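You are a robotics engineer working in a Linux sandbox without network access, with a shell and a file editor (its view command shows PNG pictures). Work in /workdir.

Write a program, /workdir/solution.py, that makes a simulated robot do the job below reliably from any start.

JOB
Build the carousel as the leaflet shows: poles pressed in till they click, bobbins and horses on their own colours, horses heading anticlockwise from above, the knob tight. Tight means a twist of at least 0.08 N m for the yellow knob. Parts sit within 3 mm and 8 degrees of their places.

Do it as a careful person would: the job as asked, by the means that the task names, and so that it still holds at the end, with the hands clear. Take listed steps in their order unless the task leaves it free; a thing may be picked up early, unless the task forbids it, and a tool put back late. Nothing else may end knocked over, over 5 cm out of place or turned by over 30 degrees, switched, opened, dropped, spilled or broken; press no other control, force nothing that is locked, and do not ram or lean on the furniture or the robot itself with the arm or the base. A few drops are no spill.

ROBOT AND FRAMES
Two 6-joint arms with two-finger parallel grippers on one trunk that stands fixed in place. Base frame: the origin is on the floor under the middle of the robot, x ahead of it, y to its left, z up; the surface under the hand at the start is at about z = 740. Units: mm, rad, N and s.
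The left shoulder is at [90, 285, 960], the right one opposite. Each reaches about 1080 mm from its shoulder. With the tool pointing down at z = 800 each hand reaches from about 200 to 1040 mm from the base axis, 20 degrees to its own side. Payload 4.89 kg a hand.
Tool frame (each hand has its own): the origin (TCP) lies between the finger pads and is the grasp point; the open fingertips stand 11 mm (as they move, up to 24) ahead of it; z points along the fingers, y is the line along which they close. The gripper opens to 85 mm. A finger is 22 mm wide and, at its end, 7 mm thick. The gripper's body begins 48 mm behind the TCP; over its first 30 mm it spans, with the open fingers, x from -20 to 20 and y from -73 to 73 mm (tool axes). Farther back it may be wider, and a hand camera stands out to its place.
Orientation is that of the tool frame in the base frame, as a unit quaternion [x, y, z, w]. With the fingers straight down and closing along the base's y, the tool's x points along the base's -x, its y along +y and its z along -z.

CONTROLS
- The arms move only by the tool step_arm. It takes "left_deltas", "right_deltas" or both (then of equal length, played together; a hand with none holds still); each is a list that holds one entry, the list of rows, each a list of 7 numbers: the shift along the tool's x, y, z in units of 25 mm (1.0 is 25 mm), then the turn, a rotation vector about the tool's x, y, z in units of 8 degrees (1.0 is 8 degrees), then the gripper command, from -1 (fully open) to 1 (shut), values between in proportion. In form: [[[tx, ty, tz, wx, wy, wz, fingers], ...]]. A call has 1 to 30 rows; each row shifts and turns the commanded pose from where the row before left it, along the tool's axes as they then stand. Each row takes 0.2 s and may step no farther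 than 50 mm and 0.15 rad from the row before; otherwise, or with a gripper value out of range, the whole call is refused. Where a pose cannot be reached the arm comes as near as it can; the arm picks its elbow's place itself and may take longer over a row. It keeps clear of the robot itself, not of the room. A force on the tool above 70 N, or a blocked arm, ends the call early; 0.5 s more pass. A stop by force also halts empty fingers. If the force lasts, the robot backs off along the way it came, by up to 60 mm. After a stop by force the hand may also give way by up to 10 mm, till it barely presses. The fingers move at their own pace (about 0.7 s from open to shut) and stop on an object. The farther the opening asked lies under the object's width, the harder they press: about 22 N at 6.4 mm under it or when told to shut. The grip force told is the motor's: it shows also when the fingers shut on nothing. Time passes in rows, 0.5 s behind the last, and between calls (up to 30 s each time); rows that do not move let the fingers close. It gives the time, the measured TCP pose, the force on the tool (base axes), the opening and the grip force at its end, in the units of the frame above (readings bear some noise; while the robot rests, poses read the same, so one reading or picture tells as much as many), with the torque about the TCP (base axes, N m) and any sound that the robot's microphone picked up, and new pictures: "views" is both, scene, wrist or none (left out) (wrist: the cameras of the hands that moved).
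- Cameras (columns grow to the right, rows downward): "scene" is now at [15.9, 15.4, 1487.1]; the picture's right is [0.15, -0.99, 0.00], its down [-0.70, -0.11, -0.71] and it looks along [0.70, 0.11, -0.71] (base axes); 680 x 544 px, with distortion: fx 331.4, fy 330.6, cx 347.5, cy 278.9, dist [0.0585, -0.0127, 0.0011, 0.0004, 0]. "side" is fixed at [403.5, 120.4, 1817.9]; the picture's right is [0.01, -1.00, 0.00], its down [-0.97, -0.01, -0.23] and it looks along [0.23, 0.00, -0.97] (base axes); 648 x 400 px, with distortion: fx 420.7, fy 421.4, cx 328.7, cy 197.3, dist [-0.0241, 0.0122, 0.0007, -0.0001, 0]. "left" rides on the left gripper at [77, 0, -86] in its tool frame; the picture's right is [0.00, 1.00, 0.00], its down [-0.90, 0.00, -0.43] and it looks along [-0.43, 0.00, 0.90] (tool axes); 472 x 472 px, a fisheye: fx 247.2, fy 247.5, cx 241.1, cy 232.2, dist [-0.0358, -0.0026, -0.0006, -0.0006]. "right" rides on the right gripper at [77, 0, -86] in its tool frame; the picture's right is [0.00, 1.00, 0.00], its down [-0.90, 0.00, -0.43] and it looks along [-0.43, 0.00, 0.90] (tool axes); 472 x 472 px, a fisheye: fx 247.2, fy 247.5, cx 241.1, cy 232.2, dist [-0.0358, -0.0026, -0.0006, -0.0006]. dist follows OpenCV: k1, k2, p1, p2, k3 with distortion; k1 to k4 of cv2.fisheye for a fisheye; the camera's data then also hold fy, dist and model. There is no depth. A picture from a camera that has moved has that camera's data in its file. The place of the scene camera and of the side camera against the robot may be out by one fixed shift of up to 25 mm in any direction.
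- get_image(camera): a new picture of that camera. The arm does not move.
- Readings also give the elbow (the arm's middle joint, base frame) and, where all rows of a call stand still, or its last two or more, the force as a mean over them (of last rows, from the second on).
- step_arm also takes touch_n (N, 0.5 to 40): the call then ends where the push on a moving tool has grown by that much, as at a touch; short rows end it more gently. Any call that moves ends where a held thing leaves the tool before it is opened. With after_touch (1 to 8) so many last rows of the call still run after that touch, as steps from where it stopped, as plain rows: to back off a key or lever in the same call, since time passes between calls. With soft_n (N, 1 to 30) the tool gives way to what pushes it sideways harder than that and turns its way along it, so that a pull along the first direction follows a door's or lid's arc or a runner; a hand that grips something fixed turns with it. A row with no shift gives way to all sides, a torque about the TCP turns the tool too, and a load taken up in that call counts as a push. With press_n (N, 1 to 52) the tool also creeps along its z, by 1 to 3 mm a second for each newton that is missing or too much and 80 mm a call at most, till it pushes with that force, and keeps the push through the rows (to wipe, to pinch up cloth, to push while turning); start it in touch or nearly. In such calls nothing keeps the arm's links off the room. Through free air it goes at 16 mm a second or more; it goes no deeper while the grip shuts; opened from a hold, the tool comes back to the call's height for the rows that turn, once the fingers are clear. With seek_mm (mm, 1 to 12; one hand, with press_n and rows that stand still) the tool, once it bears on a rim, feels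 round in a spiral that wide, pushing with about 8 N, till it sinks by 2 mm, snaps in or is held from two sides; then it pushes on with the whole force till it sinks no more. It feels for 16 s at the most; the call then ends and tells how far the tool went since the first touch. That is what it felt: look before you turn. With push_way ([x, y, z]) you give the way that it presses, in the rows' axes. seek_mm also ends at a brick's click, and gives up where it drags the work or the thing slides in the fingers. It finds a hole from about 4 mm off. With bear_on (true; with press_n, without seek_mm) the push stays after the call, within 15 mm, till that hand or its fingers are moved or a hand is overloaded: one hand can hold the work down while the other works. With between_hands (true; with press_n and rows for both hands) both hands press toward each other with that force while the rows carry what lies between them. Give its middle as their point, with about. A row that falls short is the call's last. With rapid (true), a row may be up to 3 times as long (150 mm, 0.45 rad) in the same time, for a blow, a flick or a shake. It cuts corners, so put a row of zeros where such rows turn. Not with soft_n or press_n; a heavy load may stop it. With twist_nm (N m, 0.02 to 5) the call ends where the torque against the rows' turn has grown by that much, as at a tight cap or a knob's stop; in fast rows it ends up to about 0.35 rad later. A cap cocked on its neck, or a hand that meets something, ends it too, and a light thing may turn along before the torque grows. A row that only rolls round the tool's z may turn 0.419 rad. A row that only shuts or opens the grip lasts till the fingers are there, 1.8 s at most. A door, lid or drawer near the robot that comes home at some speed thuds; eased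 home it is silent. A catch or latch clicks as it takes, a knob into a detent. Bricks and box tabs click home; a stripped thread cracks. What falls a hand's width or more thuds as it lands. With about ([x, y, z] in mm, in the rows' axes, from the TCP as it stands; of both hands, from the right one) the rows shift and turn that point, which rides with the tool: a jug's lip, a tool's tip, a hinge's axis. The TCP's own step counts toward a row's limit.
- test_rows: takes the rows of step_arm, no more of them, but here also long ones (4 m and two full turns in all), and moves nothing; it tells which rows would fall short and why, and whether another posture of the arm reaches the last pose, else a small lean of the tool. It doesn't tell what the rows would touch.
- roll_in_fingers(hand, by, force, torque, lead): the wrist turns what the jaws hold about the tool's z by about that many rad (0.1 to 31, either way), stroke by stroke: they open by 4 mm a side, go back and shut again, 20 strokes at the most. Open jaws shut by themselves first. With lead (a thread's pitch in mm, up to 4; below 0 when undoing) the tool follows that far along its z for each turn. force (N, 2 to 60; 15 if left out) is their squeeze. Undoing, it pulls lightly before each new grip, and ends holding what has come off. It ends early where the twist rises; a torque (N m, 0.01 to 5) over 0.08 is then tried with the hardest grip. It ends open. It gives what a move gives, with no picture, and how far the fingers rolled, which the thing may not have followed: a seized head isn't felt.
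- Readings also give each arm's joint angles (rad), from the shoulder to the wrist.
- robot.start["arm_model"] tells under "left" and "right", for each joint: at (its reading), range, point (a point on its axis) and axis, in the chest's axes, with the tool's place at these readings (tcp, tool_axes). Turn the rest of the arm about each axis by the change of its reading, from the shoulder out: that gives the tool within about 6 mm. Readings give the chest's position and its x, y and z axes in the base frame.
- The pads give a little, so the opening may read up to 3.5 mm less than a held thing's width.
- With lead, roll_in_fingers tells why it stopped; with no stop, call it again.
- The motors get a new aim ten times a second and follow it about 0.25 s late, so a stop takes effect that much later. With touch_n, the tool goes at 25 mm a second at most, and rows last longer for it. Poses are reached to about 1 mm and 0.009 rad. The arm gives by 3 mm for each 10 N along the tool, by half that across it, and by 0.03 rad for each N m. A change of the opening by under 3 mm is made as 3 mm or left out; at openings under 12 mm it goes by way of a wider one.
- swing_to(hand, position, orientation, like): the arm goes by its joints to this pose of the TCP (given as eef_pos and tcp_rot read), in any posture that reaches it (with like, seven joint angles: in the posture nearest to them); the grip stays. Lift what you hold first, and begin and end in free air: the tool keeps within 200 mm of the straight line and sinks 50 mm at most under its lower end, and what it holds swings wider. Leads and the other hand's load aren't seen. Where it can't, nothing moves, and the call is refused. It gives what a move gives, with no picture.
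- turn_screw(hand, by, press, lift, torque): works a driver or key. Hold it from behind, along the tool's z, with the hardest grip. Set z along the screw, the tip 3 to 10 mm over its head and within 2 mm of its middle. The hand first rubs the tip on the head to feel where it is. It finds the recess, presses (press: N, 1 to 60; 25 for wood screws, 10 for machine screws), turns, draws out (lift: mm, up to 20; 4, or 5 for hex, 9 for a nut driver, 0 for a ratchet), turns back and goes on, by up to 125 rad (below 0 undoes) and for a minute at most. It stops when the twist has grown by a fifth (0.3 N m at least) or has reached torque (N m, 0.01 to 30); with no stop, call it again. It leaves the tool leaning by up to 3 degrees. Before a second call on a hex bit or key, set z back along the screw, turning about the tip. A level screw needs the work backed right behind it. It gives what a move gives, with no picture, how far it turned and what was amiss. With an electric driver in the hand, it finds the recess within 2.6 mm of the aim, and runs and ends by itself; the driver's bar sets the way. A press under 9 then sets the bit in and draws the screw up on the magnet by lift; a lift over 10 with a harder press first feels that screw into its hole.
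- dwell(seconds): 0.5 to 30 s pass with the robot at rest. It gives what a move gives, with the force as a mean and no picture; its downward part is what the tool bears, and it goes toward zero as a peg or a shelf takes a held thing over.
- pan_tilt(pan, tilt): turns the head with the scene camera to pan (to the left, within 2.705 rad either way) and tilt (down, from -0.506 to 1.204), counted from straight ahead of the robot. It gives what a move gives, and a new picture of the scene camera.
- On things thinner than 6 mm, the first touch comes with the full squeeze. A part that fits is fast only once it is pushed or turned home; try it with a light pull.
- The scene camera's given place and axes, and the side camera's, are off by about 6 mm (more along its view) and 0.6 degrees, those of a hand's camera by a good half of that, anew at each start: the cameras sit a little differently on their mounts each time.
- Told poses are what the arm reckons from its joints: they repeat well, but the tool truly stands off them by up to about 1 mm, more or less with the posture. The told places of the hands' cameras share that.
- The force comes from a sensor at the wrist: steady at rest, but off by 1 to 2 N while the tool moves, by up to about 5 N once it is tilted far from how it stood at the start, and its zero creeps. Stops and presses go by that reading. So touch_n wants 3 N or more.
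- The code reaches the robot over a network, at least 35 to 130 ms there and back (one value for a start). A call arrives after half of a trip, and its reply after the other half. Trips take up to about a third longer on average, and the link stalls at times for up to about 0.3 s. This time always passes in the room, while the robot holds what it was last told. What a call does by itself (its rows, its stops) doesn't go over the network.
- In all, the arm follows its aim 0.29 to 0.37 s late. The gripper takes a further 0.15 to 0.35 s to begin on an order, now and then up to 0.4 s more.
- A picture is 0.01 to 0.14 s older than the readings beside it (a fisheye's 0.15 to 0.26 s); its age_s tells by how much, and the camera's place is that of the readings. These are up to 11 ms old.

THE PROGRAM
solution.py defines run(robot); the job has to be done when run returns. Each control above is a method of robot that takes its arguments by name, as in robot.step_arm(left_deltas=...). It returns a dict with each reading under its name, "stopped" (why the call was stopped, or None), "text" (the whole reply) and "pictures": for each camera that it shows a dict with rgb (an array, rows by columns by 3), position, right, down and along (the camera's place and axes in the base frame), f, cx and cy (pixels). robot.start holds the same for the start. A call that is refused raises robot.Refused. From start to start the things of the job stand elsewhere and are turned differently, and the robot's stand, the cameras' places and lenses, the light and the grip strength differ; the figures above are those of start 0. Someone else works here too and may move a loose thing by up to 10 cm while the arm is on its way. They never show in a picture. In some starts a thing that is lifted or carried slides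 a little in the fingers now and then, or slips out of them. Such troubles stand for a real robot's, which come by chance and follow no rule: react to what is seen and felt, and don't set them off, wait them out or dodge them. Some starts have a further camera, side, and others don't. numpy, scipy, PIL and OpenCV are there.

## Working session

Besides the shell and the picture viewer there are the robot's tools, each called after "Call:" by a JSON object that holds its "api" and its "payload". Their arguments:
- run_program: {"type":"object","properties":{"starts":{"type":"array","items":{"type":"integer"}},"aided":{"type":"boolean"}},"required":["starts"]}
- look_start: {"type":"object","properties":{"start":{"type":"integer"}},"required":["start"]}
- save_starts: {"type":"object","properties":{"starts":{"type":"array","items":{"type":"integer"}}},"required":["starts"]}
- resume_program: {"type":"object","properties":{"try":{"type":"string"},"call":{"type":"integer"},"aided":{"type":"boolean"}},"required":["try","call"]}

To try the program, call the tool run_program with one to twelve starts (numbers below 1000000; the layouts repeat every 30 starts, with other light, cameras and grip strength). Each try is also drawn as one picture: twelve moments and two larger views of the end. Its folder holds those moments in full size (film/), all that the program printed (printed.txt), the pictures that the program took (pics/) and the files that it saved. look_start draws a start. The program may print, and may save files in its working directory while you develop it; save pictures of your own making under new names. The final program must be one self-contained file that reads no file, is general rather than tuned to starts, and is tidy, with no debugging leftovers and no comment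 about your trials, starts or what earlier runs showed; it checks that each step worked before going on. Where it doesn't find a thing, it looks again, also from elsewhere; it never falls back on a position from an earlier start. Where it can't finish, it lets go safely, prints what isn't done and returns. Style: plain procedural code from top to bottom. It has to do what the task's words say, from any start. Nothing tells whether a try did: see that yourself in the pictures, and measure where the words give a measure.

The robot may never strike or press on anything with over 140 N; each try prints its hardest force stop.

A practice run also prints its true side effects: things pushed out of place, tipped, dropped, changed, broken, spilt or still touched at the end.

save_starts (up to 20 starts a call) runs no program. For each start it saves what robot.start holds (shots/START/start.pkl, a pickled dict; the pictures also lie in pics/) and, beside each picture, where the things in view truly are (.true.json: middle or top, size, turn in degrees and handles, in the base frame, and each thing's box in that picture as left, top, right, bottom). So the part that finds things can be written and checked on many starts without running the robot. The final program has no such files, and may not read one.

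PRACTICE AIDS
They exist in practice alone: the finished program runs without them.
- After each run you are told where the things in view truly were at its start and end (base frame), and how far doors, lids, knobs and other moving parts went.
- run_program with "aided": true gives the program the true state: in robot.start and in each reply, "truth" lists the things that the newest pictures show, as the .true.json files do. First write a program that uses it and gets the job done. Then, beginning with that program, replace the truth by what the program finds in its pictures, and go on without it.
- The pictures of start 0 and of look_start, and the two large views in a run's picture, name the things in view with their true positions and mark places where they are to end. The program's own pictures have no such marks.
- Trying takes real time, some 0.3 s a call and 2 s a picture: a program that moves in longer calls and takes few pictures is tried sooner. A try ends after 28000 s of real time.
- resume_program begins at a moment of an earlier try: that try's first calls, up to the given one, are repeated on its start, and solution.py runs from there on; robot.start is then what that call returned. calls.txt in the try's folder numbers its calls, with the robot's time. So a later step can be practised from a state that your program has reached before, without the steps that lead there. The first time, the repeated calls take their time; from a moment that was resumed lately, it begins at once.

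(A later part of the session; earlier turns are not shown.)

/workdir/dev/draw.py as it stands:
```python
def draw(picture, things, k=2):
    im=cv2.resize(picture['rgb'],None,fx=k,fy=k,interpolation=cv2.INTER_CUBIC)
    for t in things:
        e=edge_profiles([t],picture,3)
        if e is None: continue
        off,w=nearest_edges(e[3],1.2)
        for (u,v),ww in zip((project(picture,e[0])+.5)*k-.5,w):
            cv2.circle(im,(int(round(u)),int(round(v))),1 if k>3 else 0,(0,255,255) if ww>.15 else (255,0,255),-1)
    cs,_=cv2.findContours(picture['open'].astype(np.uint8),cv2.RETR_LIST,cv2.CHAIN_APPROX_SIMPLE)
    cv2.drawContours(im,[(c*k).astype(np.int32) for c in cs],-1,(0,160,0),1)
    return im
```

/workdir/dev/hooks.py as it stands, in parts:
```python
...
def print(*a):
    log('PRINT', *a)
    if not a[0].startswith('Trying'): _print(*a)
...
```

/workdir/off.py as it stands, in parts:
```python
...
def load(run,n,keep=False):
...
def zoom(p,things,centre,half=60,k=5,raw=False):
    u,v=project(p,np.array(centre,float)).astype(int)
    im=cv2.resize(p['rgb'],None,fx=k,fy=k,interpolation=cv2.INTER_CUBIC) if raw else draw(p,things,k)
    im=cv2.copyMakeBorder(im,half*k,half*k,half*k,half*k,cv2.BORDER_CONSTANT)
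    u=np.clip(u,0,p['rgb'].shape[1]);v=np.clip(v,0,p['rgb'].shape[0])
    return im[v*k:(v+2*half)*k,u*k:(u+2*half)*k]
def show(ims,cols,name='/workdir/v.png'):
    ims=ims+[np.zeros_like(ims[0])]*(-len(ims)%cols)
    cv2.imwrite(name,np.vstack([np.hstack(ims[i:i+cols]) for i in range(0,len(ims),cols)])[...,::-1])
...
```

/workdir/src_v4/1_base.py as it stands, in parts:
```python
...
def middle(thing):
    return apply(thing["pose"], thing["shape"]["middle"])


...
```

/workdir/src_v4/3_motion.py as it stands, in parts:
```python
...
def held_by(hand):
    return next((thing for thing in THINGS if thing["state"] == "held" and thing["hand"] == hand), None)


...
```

View /workdir/runs/022_start48/film.png

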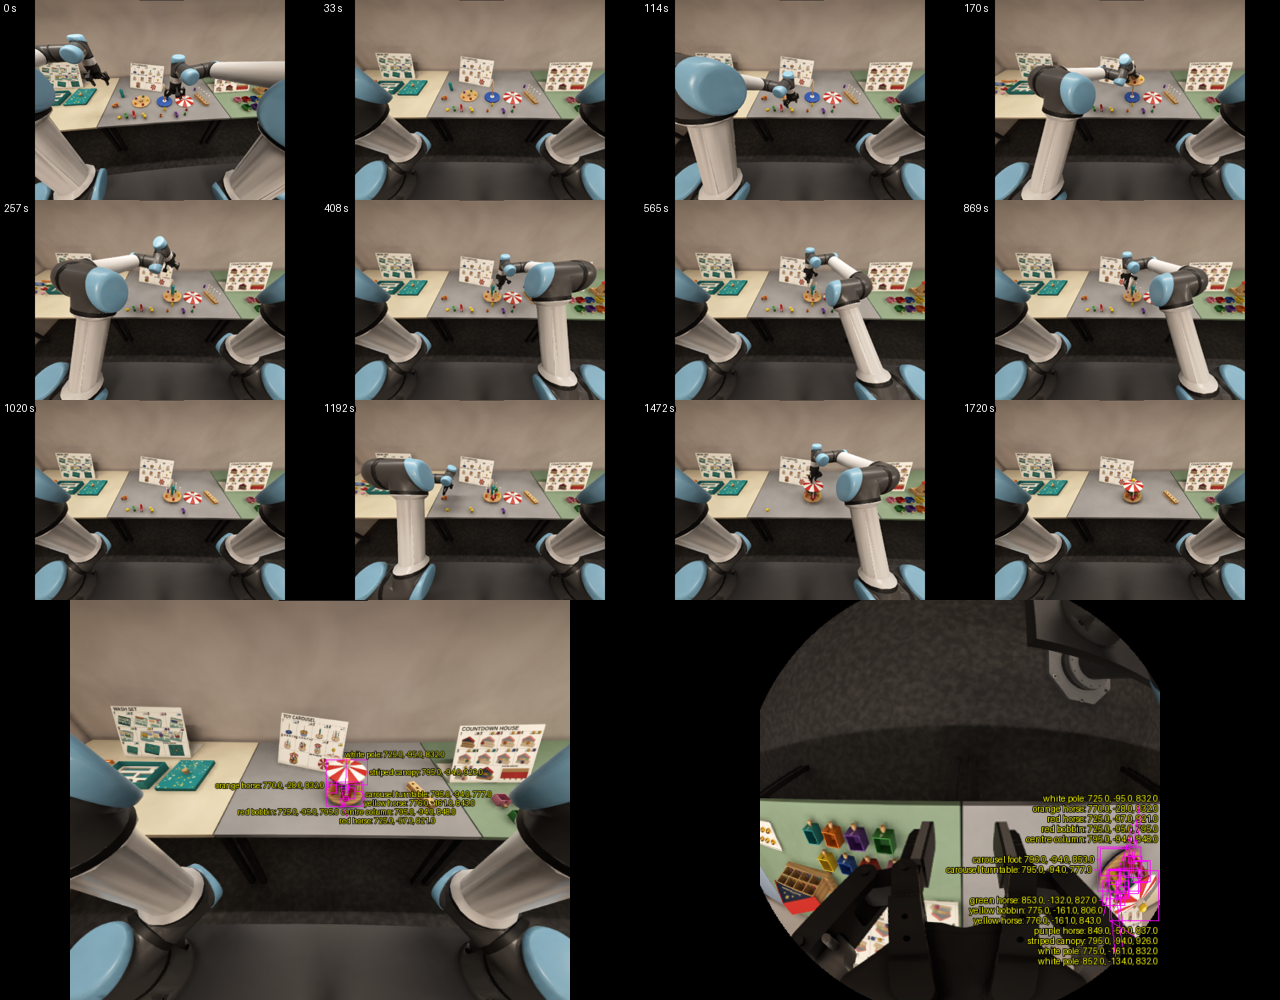

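```bash
cd /workdir && for r in 38 46 50 53; do f=runs/022_start$r/log.txt; n=$(grep -n "did not go on" $f | head -1 | cut -d: -f1); s=$(head -$n $f | grep -n "=====" | tail -1 | cut -d: -f1); echo "## $r"; sed -n "$s,${n}p" $f | grep "fit\|grip" | cut -c1-190; sed -n "$s,${n}p" $f | grep "feel_down/lower" | head -3 | cut -c1-170; done
```

```text
## 38
   fit purple horse held 1 pics [673] share 0.20 moved [-1.  -1.4  1.2] [0.1 0.2 0.3] at [ 849.2 -129.   913.7] lean 0.4 
   fit purple horse held 1 pics [673] share 0.16 moved [-2.5  4.5 -0.8] [-6.3 -1.5  0.3] at [ 848.5 -126.3  912.2] lean 6.9 
   fit purple horse held 1 pics [673] share 0.20 moved [-1.  -1.4  1.2] [0.1 0.2 0.3] at [ 849.2 -129.   913.7] lean 0.4 
   fit purple horse held 1 pics [673] share 0.16 moved [-2.5  4.5 -0.8] [-6.3 -1.5  0.3] at [ 848.5 -126.3  912.2] lean 6.9 
   fit purple horse held 1 pics [673] share 0.22 moved [ 1.  -3.5 -5.5] [-3.  -0.6  0.2] at [ 856.7 -153.2  910.2] lean 39.4 
   fit purple horse held 1 pics [673] share 0.22 moved [ 0.4  0.3 -6.4] [-3.  -0.8 -0.1] at [ 855.4 -146.5  906.9] lean 33.5 
   fit purple horse held 1 pics [673] share 0.17 moved [ 0.7 -0.2 -4. ] [-7.5 -1.7  0.3] at [ 855.4 -145.6  908.5] lean 32.0 
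   fit purple horse held 1 pics [673] share 0.28 moved [-2.3  3.1  6.9] [5.5 1.8 0.2] at [ 849.9 -133.1  914.8] lean 12.6 
   fit purple horse held 1 pics [673] share 0.26 moved [-2.   1.7  6.5] [0.  0.3 0.2] at [ 850.  -133.4  914.2] lean 12.3 
   fit purple horse held 1 pics [673] share 0.26 moved [-1.8  0.7  6.4] [-5.7 -1.1  0.3] at [ 850.  -133.5  914.1] lean 12.2 
   fit purple horse held 1 pics [673] share 0.19 moved [-2.9  5.   1.4] [-1.1  0.2  0.5] at [ 847.2 -123.2  908. ] lean 1.6 
   fit purple horse held 1 pics [673] share 0.21 moved [-2.9  3.9  0.3] [-5.7 -0.9  0.7] at [ 846.8 -122.8  907.1] lean 0.8 
   fit purple horse held 1 pics [673] share 0.32 moved [-1.5  1.6 -1.3] [-6.6 -2.2 -0.2] at [ 847.9 -121.7  905.6] lean 4.7 
   fit purple horse held 1 pics [673] share 0.18 moved [-3.   2.4 -1.2] [3.9 1.2 0.4] at [ 843.8 -112.1  907.3] lean 21.7 
   fit purple horse held 1 pics [673] share 0.11 moved [-0.7  2.3  8.7] [ 5.5  1.  -0.4] at [ 845.4 -107.9  918.9] lean 29.2 
   fit purple horse held 1 pics [673] share 0.13 moved [-0.7  2.2  7.6] [ 1.2  0.1 -0.1] at [ 845.  -106.5  918.6] lean 30.8 
   fit purple horse held 1 pics [673] share 0.19 moved [-0.1  1.9  5.2] [ 0.5 -0.1 -0.3] at [ 844.9 -103.9  918.1] lean 36.1 
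   fit turntable mounted 16 pics [673] share 0.81 moved [-0.4  0.7  0.1] [0.  0.  7.5] at [784.9 -90.5 759.6] lean 0.0 
   fitF turntable mounted 16 pics [673] share 0.83 moved [-0.3  0.3 -0.1] [-0. -0.  0.] at [784.6 -90.2 759.5] lean 0.0 
   fit purple horse held 1 pics [676] share 0.27 moved [-0.2  0.4 -0.5] [ 0.4  0.1 -0.1] at [849.7 -64.9 903.5] lean 0.9 
   fit purple horse held 1 pics [676] share 0.32 moved [-1.7  3.4 -4.2] [-4.6 -1.3  0.1] at [848.9 -64.4 900.1] lean 4.3 
   fit purple horse held 1 pics [676] share 0.27 moved [-0.2  0.4 -0.5] [ 0.4  0.1 -0.1] at [849.7 -64.9 903.5] lean 0.9 
   fit purple horse held 1 pics [676] share 0.32 moved [-1.7  3.4 -4.2] [-4.6 -1.3  0.1] at [848.9 -64.4 900.1] lean 4.3 
   fit purple horse held 1 pics [676] share 0.20 moved [ 0.   0.9 -5.7] [-1.8 -0.7 -0.2] at [857.7 -84.8 901.1] lean 37.4 
   fit purple horse held 1 pics [676] share 0.23 moved [-0.1  0.2  6.1] [-0.7 -0.4  0.2] at [856.5 -82.2 910.3] lean 30.3 
   fit purple horse held 1 pics [676] share 0.10 moved [ 0.4 -0.3  0.1] [-4.3 -1.7  0.1] at [856.4 -81.2 903.3] lean 28.1 
   fit purple horse held 1 pics [676] share 0.30 moved [-0.7  1.   6.3] [ 2.   0.8 -0.1] at [852.9 -73.9 906.3] lean 15.4 
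   fit purple horse held 1 pics [676] share 0.32 moved [-0.2 -0.5  5.5] [-3.  -1.  -0.1] at [852.9 -74.4 905.3] lean 14.6 
   fit purple horse held 1 pics [676] share 0.26 moved [-2.1  4.3  3.4] [-1.4 -0.1  0.2] at [849.3 -65.4 901.9] lean 6.9 
   fit purple horse held 1 pics [676] share 0.18 moved [-1.9  4.   1.3] [-3.9 -1.2  0.2] at [848.7 -63.4 899.5] lean 3.5 
   fit purple horse held 1 pics [676] share 0.23 moved [-1.8  3.4 -0.9] [-6.4 -2.2  0.1] at [847.9 -61.7 897.1] lean 0.3 
   fit purple horse held 1 pics [676] share 0.34 moved [-0.9  1.6 -3.4] [-6.4 -2.5 -0.1] at [847.6 -60.  894.7] lean 5.6 
   fit purple horse held 1 pics [676] share 0.19 moved [0.  0.  0.5] [ 0.1 -0.2 -0.2] at [846.1 -54.8 899.6] lean 18.5 
   fit purple horse held 1 pics [676] share 0.18 moved [ 0.2 -0.5 -2.3] [ 0.9  0.2 -0.2] at [844.8 -51.5 898. ] lean 25.4 
   fit purple horse held 1 pics [676] share 0.21 moved [ 0.3 -1.1 -4. ] [-0.8 -0.5 -0.3] at [844.  -49.7 897.5] lean 29.6 
   fit purple horse held 1 pics [676] share 0.31 moved [ 0.9 -1.6  3.1] [ 1.5  0.4 -0.1] at [843.  -46.1 907.1] lean 38.1 
   fit turntable mounted 16 pics [673, 676] share 0.77 moved [ 0.2 -0.2  0. ] [0.  0.  0.1] at [784.8 -90.5 759.5] lean 0.0 
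   fitF turntable mounted 16 pics [673, 676] share 0.89 moved [-0.1  0.2 -0.1] [-0. -0.  0.] at [784.7 -90.3 759.5] lean 0.0 
   grip purple horse (True,) ('left', 'tilt 28', 'gap', 20, 'merit 18.5', 'roll 47') dt 0.3
   fit purple horse held 1 pics [796] share 0.18 moved [-0.  -0.1  0.2] [0.  0.2 0. ] at [680.2  88.7 757.6] lean 0.0 
   fit purple horse held 1 pics [796] share 0.24 moved [-2.1  3.1 -3. ] [-4.7 -2.7  0.1] at [679.6  89.6 754.8] lean 5.5 
   fit purple horse held 1 pics [796] share 0.18 moved [-0.  -0.1  0.2] [0.  0.2 0. ] at [680.2  88.7 757.6] lean 0.0 
   fit purple horse held 1 pics [796] share 0.24 moved [-2.1  3.1 -3. ] [-4.7 -2.7  0.1] at [679.6  89.6 754.8] lean 5.5 
   fit purple horse held 1 pics [796] share 0.15 moved [ 0.3  0.5 -5.3] [-1.5 -0.8 -0.1] at [691.6  70.5 755. ] lean 37.8 
   fit purple horse held 1 pics [796] share 0.23 moved [-0.7  2.1 -6.7] [-2.5 -1.4 -0.1] at [689.3  74.4 751.6] lean 33.0 
   fit purple horse held 1 pics [796] share 0.26 moved [-1.1  1.1 10.9] [ 0.7  0.4 -0.2] at [686.4  77.5 766.1] lean 23.2 
   fit purple horse held 1 pics [796] share 0.25 moved [-1.5  2.   7. ] [ 2.7  1.7 -0.1] at [683.7  82.4 760.3] lean 14.9 
   fit purple horse held 1 pics [796] share 0.25 moved [-0.7  0.7  5.8] [-1.3 -0.7 -0. ] at [683.8  82.4 758.7] lean 13.5 
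   fit purple horse held 1 pics [796] share 0.21 moved [-2.3  3.4  5.5] [-3.4 -2.   0.1] at [681.   87.2 757.8] lean 10.1 
   fit purple horse held 1 pics [796] share 0.13 moved [-2.6  3.9  3.1] [-5.  -2.9  0.3] at [679.2  90.2 754.9] lean 5.9 
   fit purple horse held 1 pics [796] share 0.12 moved [-2.9  3.8  0.9] [-6.6 -3.7  0.2] at [677.3  92.7 752.4] lean 1.6 
   fit purple horse held 1 pics [796] share 0.28 moved [-0.9  0.9 -2.7] [-6.2 -3.7 -0.1] at [677.4  93.2 748.9] lean 4.7 
   fit purple horse held 1 pics [796] share 0.24 moved [-1.2  1.  -5.5] [-5.8 -3.3 -0.1] at [675.1  96.9 746.5] lean 11.3 
   fit purple horse held 1 pics [796] share 0.17 moved [ 0.3 -0.5 -0.8] [-1.2 -0.5  0.2] at [673.2 100.7 752.7] lean 22.6 
   fit purple horse held 1 pics [796] share 0.24 moved [ 0.4 -1.  -3.9] [1.7 1.1 0.1] at [670.9 104.7 751.9] lean 32.0 
   fit purple horse held 1 pics [796] share 0.26 moved [ 0.5 -1.1 -4.7] [-1.6 -0.8  0.2] at [670.1 106.  752.1] lean 34.1 
#679 t1341 feel_down/lower l 30 {'touch_n': 4} [848.9 -57.5 924.9] F [-0.6  1.1  1.8] Mz 0.050 w 20.0 g 44.6 stopped in row 5 (left hand) TOUCH
#685 t1349 feel_down/lower l 30 {'touch_n': 4} [848.2 -56.3 924.8] F [-0.5  0.7  1.6] Mz 0.050 w 20.0 g 44.6 stopped in row 7 (left hand) TOUCH
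#693 t1358 feel_down/lower l 30 {'touch_n': 4} [848.9 -58.8 924.9] F [-0.7  1.   1.8] Mz 0.060 w 20.0 g 44.6 stopped in row 7 (left hand) TOUCH
## 46
   grip purple horse (True,) ('left', 'tilt 28', 'gap', 20, 'merit 17.8', 'roll -9') dt 0.5
   fit purple horse loose 1 pics [536] share 0.94 moved [-0.3 -0.1  0.4] [-0.   0.   0.1] at [ 455.2 -195.5  740.4] lean 0.0 
   fit purple horse loose 1 pics [536] share 0.94 moved [-0.3 -0.1  0.4] [-0.   0.   0.1] at [ 455.2 -195.5  740.4] lean 0.0 
   fit purple horse loose 1 pics [536, 539] share 0.96 moved [-0.3  0.2  0.9] [0. 0. 0.] at [ 454.9 -195.2  741.3] lean 0.0 
   fit purple horse held 1 pics [548] share 0.71 moved [-1.6  2.4 -1. ] [1.1 0.4 0.2] at [ 786.3 -134.9  912.8] lean 1.1 
   fit purple horse held 1 pics [548] share 0.82 moved [-0.9 -0.7 -4.2] [-1.5 -0.2  0.2] at [ 787.3 -139.3  909.6] lean 1.6 
   fit turntable mounted 16 pics [548] share 0.84 moved [-2.4 -0.2 -0.3] [-0. -0. -0.] at [ 695.  -100.9  759.2] lean 0.0 
   fitF turntable mounted 16 pics [548] share 0.84 moved [ 0.1  0.1 -0. ] [-0. -0.  0.] at [ 695.1 -100.8  759.2] lean 0.0 
   fit purple horse held 1 pics [551] share 0.68 moved [-0.3  0.1 -0.1] [-0.1  0.1  0.2] at [763.8 -86.7 903.4] lean 0.2 
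   fit purple horse held 1 pics [551] share 0.80 moved [ 0.4 -2.7 -2.5] [ 2.5  0.4 -0.1] at [764.2 -88.3 900.8] lean 2.5 
   fit turntable mounted 16 pics [548, 551] share 0.81 moved [ 0.1 -0.1 -0. ] [-0.   0.  -0.1] at [ 695.1 -100.8  759.5] lean 0.0 
   fitF turntable mounted 16 pics [548, 551] share 0.84 moved [-0.1  0.2 -0.1] [-0. -0.  0.] at [ 695.1 -100.6  759.4] lean 0.0 
   grip purple horse (True,) ('left', 'tilt 28', 'gap', 20, 'merit 17.2', 'roll 85') dt 0.4
   fit purple horse held 1 pics [625] share 0.66 moved [ 0.4 -0.2  0. ] [-0.   0.1  0.2] at [681.1 116.6 758.1] lean 0.3 
   fit purple horse held 1 pics [625] share 0.87 moved [ 0.5 -4.3 -3.1] [2.7 0.  0.1] at [681.1 113.9 754.8] lean 2.9 
#555 t1179 feel_down/lower l 30 {'touch_n': 4} [764.7 -82.6 926.9] F [-1.1 -1.3  1.4] Mz 0.090 w 20.0 g 42.3 stopped in row 5 (left hand) TOUCH
#559 t1183 feel_down/lower l 30 {'touch_n': 4} [764.1 -83.1 926.8] F [-0.8 -1.3  2.1] Mz 0.080 w 20.0 g 42.7 stopped in row 5 (left hand) TOUCH
#563 t1188 feel_down/lower l 30 {'touch_n': 4} [764.9 -82.8 926.7] F [-0.8 -1.2  1.2] Mz 0.050 w 20.0 g 42.1 stopped in row 4 (left hand) TOUCH
## 50
   grip red horse (True,) ('left', 'tilt 28', 'gap', 20, 'merit 4.7', 'roll 4') dt 0.8
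   fit red horse loose 1 pics [458] share 0.87 moved [0.2 0.4 0.1] [-0.  -0.  -0.1] at [473.8 250.4 740.1] lean 0.0 
   fit red horse loose 1 pics [458] share 0.89 moved [-1.8  0.7  0.2] [-0. -0. -0.] at [473.8 250.4 740.2] lean 0.0 
   fit red horse loose 1 pics [458, 461] share 0.90 moved [ 0.1 -0.  -0.1] [-0. -0. -0.] at [473.9 250.4 740. ] lean 0.0 
   fit red horse held 1 pics [469] share 0.61 moved [-0.2 -0.3  0.4] [-0.2  0.4 -0.1] at [553.3 -51.9 914.4] lean 0.5 
   fit red horse held 1 pics [469] share 0.84 moved [-0.3 -1.3 -8.4] [ 1.4  0.4 -0.1] at [553.2 -52.2 905.7] lean 1.3 
   fit turntable mounted 13 pics [469] share 0.82 moved [-1.7  1.6  0.4] [-0.   0.  -0.2] at [616.    7.6 759.9] lean 0.0 
   fitF turntable mounted 13 pics [469] share 0.89 moved [ 0.  -0.6  0.2] [0. 0. 0.] at [616.   7. 760.] lean 0.0 
   fit red horse held 1 pics [472] share 0.62 moved [-0.   0.2  0.5] [-0.6  0.2 -0.3] at [546.3   3.9 904.9] lean 0.8 
   fit red horse held 1 pics [472] share 0.85 moved [-0.1 -0.3 -8. ] [ 0.1  0.2 -0.2] at [546.2   3.7 896.4] lean 0.4 
   fit turntable mounted 13 pics [469, 472] share 0.81 moved [-0.   0.3  0.3] [-0.   0.   0.1] at [616.    7.3 759.8] lean 0.0 
   fitF turntable mounted 13 pics [469, 472] share 0.89 moved [ 0.  -0.2  0.1] [0. 0. 0.] at [616.    7.1 759.9] lean 0.0 
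   grip red horse (True,) ('left', 'tilt 28', 'gap', 20, 'merit 12.5', 'roll -86') dt 0.4
   fit red horse held 1 pics [586] share 0.61 moved [-0.3 -0.2 -0.2] [-0.2 -0.1 -0.2] at [595.  200.6 758.5] lean 0.2 
   fit red horse held 1 pics [586] share 0.87 moved [-0.3 -0.3 -8.2] [-0.4 -0.1 -0.1] at [595.1 200.4 750.6] lean 0.4 
#478 t1047 feel_down/lower l 29 {'touch_n': 4} [546.3  10.9 916.6] F [-0.5  0.2 -1.5] Mz 0.070 w 20.0 g 28.2 stopped in row 16 (left hand) TOUCH
#485 t1055 feel_down/lower l 19 {'touch_n': 4} [545.6  11.2 916.6] F [ 0.4 -0.6 -1.3] Mz 0.040 w 20.0 g 28.1 stopped in row 6 (left hand) TOUCH
#491 t1062 feel_down/lower l 21 {'touch_n': 4} [544.7  11.2 917.5] F [ 1.5  0.4 -1.9] Mz 0.010 w 20.0 g 27.8 stopped in row 6 (left hand) TOUCH
## 53
   grip red horse (True,) ('left', 'tilt 28', 'gap', 20, 'merit 13.0', 'roll -66') dt 0.8
   fit red horse loose 1 pics [444] share 0.88 moved [-0.2  0.6  0.3] [ 0.   0.  -0.2] at [672.7 381.  740.3] lean 0.0 
   fit red horse loose 1 pics [444] share 0.88 moved [-0.2  0.6  0.3] [ 0.   0.  -0.2] at [672.7 381.  740.3] lean 0.0 
   fit red horse loose 1 pics [444, 447] share 0.82 moved [ 0.1 -0.   0.4] [-0.  -0.   0.6] at [672.8 381.  740.7] lean 0.0 
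   fit red horse held 1 pics [457] share 0.72 moved [0.4 0.6 1.6] [-0.3  0.5 -0. ] at [743.9  61.4 915.9] lean 1.0 
   fit red horse held 1 pics [457] share 0.69 moved [3.5 4.3 0.3] [-4.4  4.   0. ] at [745.3  63.1 914.5] lean 6.3 
   fit turntable mounted 13 pics [457] share 0.82 moved [ 1.7  1.1 -0.2] [-0.   0.   0.1] at [757.6 -40.7 759.3] lean 0.0 
   fitF turntable mounted 13 pics [457] share 0.89 moved [-0.5 -0.4 -0.1] [ 0. -0.  0.] at [757.1 -41.1 759.2] lean 0.0 
   fit red horse held 1 pics [460] share 0.77 moved [ 0.3 -0.5  0.5] [ 0.4  0.1 -0.2] at [702.6   2.7 903.8] lean 0.4 
   fit red horse held 1 pics [460] share 0.67 moved [ 3.   3.  -0.4] [-3.8  3.2  0.1] at [703.7   4.1 902.8] lean 5.0 
   fit turntable mounted 13 pics [457, 460] share 0.86 moved [ 0.5  0.2 -0.2] [-0.  0. -0.] at [757.6 -41.  759.3] lean 0.0 
   fitF turntable mounted 13 pics [457, 460] share 0.89 moved [-0.6 -0.2 -0.1] [ 0. -0.  0.] at [757.  -41.2 759.2] lean 0.0 
   grip red horse (True,) ('right', 'tilt 28', 'gap', 20, 'merit 13.8', 'roll -21') dt 1.0
   fit red horse held 1 pics [588] share 0.53 moved [0.1 0.1 0.7] [ 0.1 -0.2 -0.1] at [595.8 201.1 759.6] lean 0.1 
   fit red horse held 1 pics [588] share 0.65 moved [-1.3 -1.8  4.9] [-0.8 -0.  -0.1] at [594.3 198.7 763.8] lean 0.8 
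#463 t1015 feel_down/lower l 30 {'touch_n': 4} [697.3  -2.8 922.2] F [0.7 0.8 0.8] Mz -0.020 w 20.0 g 23.5 stopped in row 7 (left hand) TOUCH
#470 t1023 feel_down/lower l 30 {'touch_n': 4} [696.7  -2.1 922.3] F [1.8 0.8 0. ] Mz -0.040 w 20.0 g 23.7 stopped in row 7 (left hand) TOUCH
#476 t1031 feel_down/lower l 30 {'touch_n': 4} [697.5  -2.1 921.7] F [2.  0.1 0.4] Mz 0.020 w 20.0 g 23.8 stopped in row 8 (left hand) TOUCH
```

```bash
cd /workdir && cat > t7.py <<'E'
from off import *
ims=[];raws=[]
for run,n in (('022_start38',673),('022_start46',548),('022_start50',469),('022_start53',457)):
    p=load(run,n); t=held_by(p['camera'])
    ims.append(zoom(p,[t],middle(t),85,3)); raws.append(zoom(p,[t],middle(t),85,3,True))
show(raws+ims,4)
E
python3 t7.py; for r in 38 46 50 53; do f=runs/022_start$r/log.txt; n=$(grep -n "did not go on" $f | head -1 | cut -d: -f1); s=$(head -$n $f | grep -n "pick/lower" | tail -1 | cut -d: -f1); echo "## $r"; sed -n "$((s-2)),$((s+9))p" $f | cut -c1-150; done
```

```text
## 38
   fit purple horse loose 1 pics [564, 567] share 0.94 moved [-0.3  0.2  1. ] [0.  0.  0.1] at [628.6 384.1 741.3] lean 0.0 
#568 t1184 pick/settle l 3  [624.3 389.5 808.4] F [-0.2  1.1  0.4] Mz 0.010 w 40.0 g 0.1 
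#569 t1186 pick/lower l 7 {'touch_n': 5} [623.7 389.8 783.5] F [-0.2  0.9  0.7] Mz 0.000 w 40.0 g 0.1 
#570 t1187 pick/settle l 2  [624.7 389.9 784.5] F [-0.3  1.4  0.3] Mz -0.020 w 40.0 g 0.2 
#571 t1188 pick/settle l 2  [623.8 388.7 783.6] F [0.  1.3 0.5] Mz -0.020 w 40.0 g 0.1 
#572 t1190 pick/settle l 2  [624.7 388.8 783.6] F [-0.2  1.1  0.3] Mz 0.000 w 40.0 g 0.0 
#573 t1191 pick/set_fingers l 2  [624.9 389.9 783.4] F [0.1 1.1 0.2] Mz -0.010 w 20.0 g 44.5 
#575 t1194 rise/move l 4  [625.1 389.2 799.9] F [0.3 0.8 0. ] Mz -0.030 w 20.0 g 44.9 
#576 t1201 travel/move l 30  [815.2 131.4 795.2] F [0.  1.1 0.5] Mz 0.010 w 20.0 g 44.5 
#577 t1206 travel/move l 22  [ 847.5 -122.4  955.4] F [0.3 0.7 0.8] Mz 0.010 w 20.0 g 45.2 
   fit purple horse held 1 pics [579] share 0.43 moved [-0.1 -0.1  0.6] [ 0.4 -0.2 -0.2] at [ 848.9 -128.9  913.8] lean 0.3 
   fit purple horse held 1 pics [579] share 0.53 moved [-0.8  3.9  2.9] [-0.3  0.   0.4] at [ 848.2 -125.2  916.1] lean 0.5 
## 46
   fit purple horse loose 1 pics [536, 539] share 0.96 moved [-0.3  0.2  0.9] [0. 0. 0.] at [ 454.9 -195.2  741.3] lean 0.0 
#540 t1153 pick/settle l 3  [ 450.3 -191.3  808.6] F [-0.6 -1.6  0.4] Mz 0.130 w 40.5 g 0.1 
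#541 t1155 pick/lower l 7 {'touch_n': 5} [ 449.9 -191.3  783.2] F [-0.8 -1.2  0.6] Mz 0.120 w 40.5 g 0.0 
#542 t1157 pick/set_fingers l 2  [ 450.  -191.3  783.2] F [-0.8 -1.1  0.5] Mz 0.090 w 20.0 g 42.8 
#544 t1159 rise/move l 4  [ 449.8 -191.   800. ] F [-1.1 -1.4 -0.3] Mz 0.110 w 20.0 g 43.3 
#545 t1166 travel/move l 30  [ 759.8 -134.   961.5] F [-1.3 -1.5 -0.5] Mz 0.110 w 20.0 g 42.8 
#546 t1168 travel/move l 3  [ 786.8 -131.6  955.7] F [-1.1 -1.4 -0.6] Mz 0.090 w 20.0 g 42.6 
   fit purple horse held 1 pics [548] share 0.71 moved [-1.6  2.4 -1. ] [1.1 0.4 0.2] at [ 786.3 -134.9  912.8] lean 1.1 
   fit purple horse held 1 pics [548] share 0.82 moved [-0.9 -0.7 -4.2] [-1.5 -0.2  0.2] at [ 787.3 -139.3  909.6] lean 1.6 
   fit turntable mounted 16 pics [548] share 0.84 moved [-2.4 -0.2 -0.3] [-0. -0. -0.] at [ 695.  -100.9  759.2] lean 0.0 
   fitF turntable mounted 16 pics [548] share 0.84 moved [ 0.1  0.1 -0. ] [-0. -0.  0.] at [ 695.1 -100.8  759.2] lean 0.0 
#549 t1171 travel/move l 6  [764.3 -82.6 946.3] F [-0.8 -1.7 -0.4] Mz 0.080 w 20.0 g 43.0 
## 50
   fit red horse loose 1 pics [458, 461] share 0.90 moved [ 0.1 -0.  -0.1] [-0. -0. -0.] at [473.9 250.4 740. ] lean 0.0 
#462 t1019 pick/settle l 3  [467.2 251.3 806.5] F [ 0.5 -1.  -1.6] Mz 0.100 w 40.0 g 0.2 
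#463 t1021 pick/lower l 6 {'touch_n': 5} [467.5 251.3 783.2] F [ 0.8 -1.1 -1.5] Mz 0.100 w 40.0 g 0.1 
#464 t1022 pick/set_fingers l 2  [467.5 251.3 783.2] F [ 0.4 -1.1 -1.8] Mz 0.110 w 20.0 g 28.0 
#466 t1025 rise/move l 4  [467.  251.  798.6] F [ 0.1 -1.5 -2.7] Mz 0.100 w 20.0 g 27.6 
#467 t1032 travel/move l 29  [553.5 -45.1 957. ] F [-0.1  0.4 -1.1] Mz 0.030 w 20.0 g 27.8 
   fit red horse held 1 pics [469] share 0.61 moved [-0.2 -0.3  0.4] [-0.2  0.4 -0.1] at [553.3 -51.9 914.4] lean 0.5 
   fit red horse held 1 pics [469] share 0.84 moved [-0.3 -1.3 -8.4] [ 1.4  0.4 -0.1] at [553.2 -52.2 905.7] lean 1.3 
   fit turntable mounted 13 pics [469] share 0.82 moved [-1.7  1.6  0.4] [-0.   0.  -0.2] at [616.    7.6 759.9] lean 0.0 
   fitF turntable mounted 13 pics [469] share 0.89 moved [ 0.  -0.6  0.2] [0. 0. 0.] at [616.   7. 760.] lean 0.0 
#470 t1036 travel/move l 6  [546.5  10.7 947.1] F [-0.4 -0.3 -1.1] Mz 0.070 w 20.0 g 28.1 
   fit red horse held 1 pics [472] share 0.62 moved [-0.   0.2  0.5] [-0.6  0.2 -0.3] at [546.3   3.9 904.9] lean 0.8 
## 53
#448 t989 pick/settle l 3  [670.6 374.5 808.2] F [ 1.   0.9 -0.2] Mz -0.010 w 40.4 g 0.1 
#449 t990 pick/settle l 2  [669.6 374.8 808.1] F [ 1.9  0.4 -0.7] Mz 0.090 w 40.4 g 0.0 
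#450 t992 pick/lower l 7 {'touch_n': 5} [669.7 374.8 783.2] F [1.6 1.  0.1] Mz 0.020 w 40.4 g 0.0 
#451 t994 pick/set_fingers l 2  [669.7 374.8 783.3] F [1.5 1.2 0.3] Mz 0.010 w 20.0 g 23.7 
#453 t996 rise/move l 4  [669.6 375.  799. ] F [ 0.3  0.8 -1.2] Mz -0.040 w 20.0 g 23.9 
#454 t1003 travel/move l 30  [735.1  72.8 940.7] F [ 1.3  0.7 -0.4] Mz -0.030 w 20.0 g 24.0 
#455 t1005 travel/move l 3  [739.5  55.7 956.8] F [ 1.1  0.8 -0.2] Mz -0.030 w 20.0 g 24.3 
   fit red horse held 1 pics [457] share 0.72 moved [0.4 0.6 1.6] [-0.3  0.5 -0. ] at [743.9  61.4 915.9] lean 1.0 
   fit red horse held 1 pics [457] share 0.69 moved [3.5 4.3 0.3] [-4.4  4.   0. ] at [745.3  63.1 914.5] lean 6.3 
   fit turntable mounted 13 pics [457] share 0.82 moved [ 1.7  1.1 -0.2] [-0.   0.   0.1] at [757.6 -40.7 759.3] lean 0.0 
   fitF turntable mounted 13 pics [457] share 0.89 moved [-0.5 -0.4 -0.1] [ 0. -0.  0.] at [757.1 -41.1 759.2] lean 0.0 
#458 t1008 travel/move l 7  [697.5  -3.2 944. ] F [ 0.8  0.5 -0.5] Mz -0.040 w 20.0 g 23.7 
```

View /workdir/v.png

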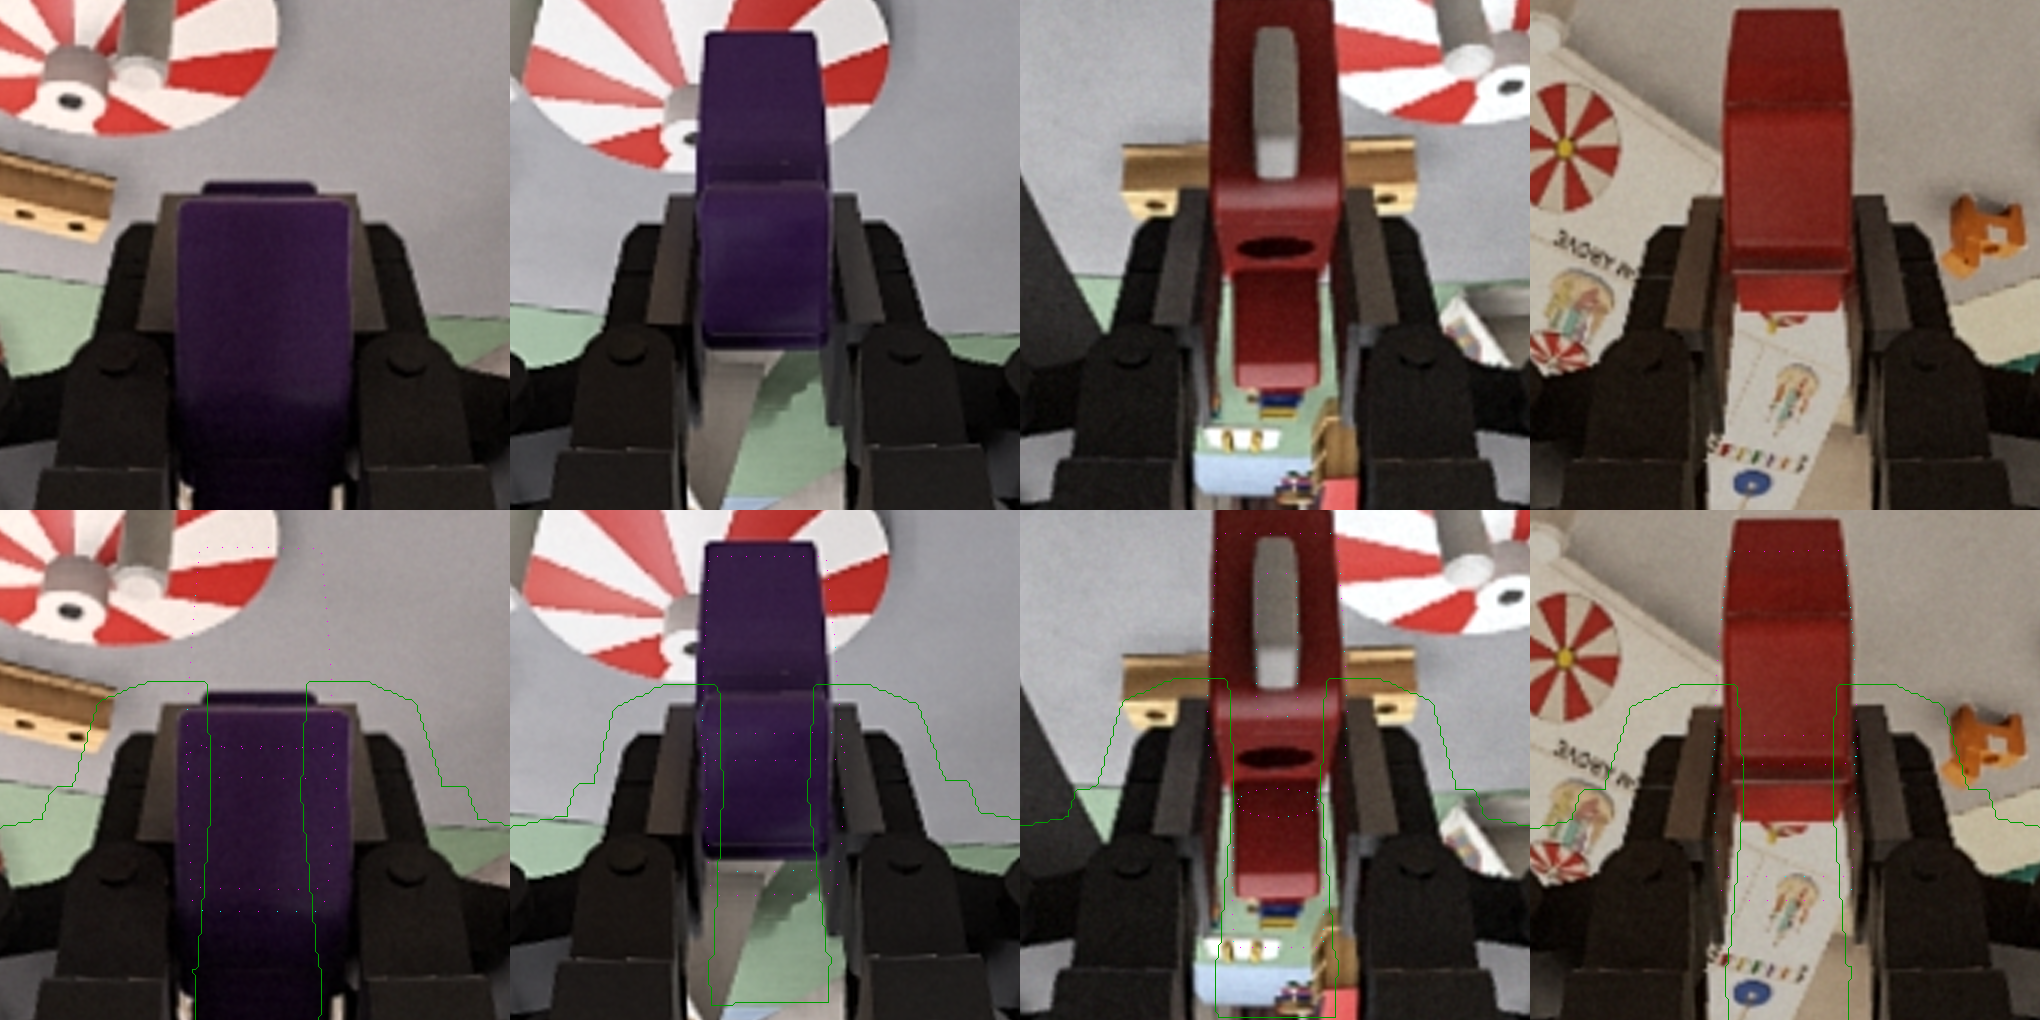

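```bash
cd /workdir && cat slides.py; ls runs | tr '\n' ' '; python3 - <<'E'
import pickle
d=pickle.load(open('/workdir/runs/021_start10/snap/551.pkl','rb'))
print([x for x in d['truth'] if 'horse' in x['name']][0])
E
```

```text
import sys,glob,re,numpy as np
for f in sorted(sum((glob.glob(f'/workdir/runs/{p}*/log.txt') for p in sys.argv[1:]),[])):
    seen=set(); n=0
    for l in open(f):
        m=re.match(r'\s+fit (.*) held 1 pics \[(\d+)\] share (\S+) moved \[(.*?)\] .*TRUE-err \[(.*?)\] tilt (\d+)',l)
        if m and m[2] not in seen:
            seen.add(m[2]); n+=1
            e=np.array(m[5].split(),float)-np.array(m[4].split(),float)
            if abs(e[2])>2 or np.hypot(*e[:2])>2.3 or int(m[6])>2: print(f.split('/')[-2],m[1],m[2],'share',m[3],'true-assumed',(-e).round(1),'tilt',m[6])
002_start1 004_start0 005_start0 006_start0 007_start0 008_start13 008_start2 008_start21 008_start4 008_start8 009_start3 010_start3 011_start3 012_start3 013_start3 014_start1 014_start11 014_start19 014_start2 014_start6 014_start9 015_start11 015_start19 015_start5 015_start9 016_start11 016_start19 016_start21 016_start25 016_start5 017_start10 017_start12 017_start13 017_start7 018_start0 018_start1 018_start2 018_start4 019_start0 019_start1 019_start2 019_start4 020_start10 020_start3 020_start4 020_start6 020_start7 020_start8 021_start10 021_start19 021_start3 021_start5 021_start7 021_start9 022_start38 022_start42 022_start44 022_start45 022_start46 022_start47 022_start48 022_start50 022_start52 022_start53 {'name': 'red horse', 'centre': [664.0, -109.0, 821.0], 'size': [73.0, 20.0, 59.0], 'yaw': -116.0, 'tilt': 0, 'foot_top_z': [791.0, 850.0]}
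```

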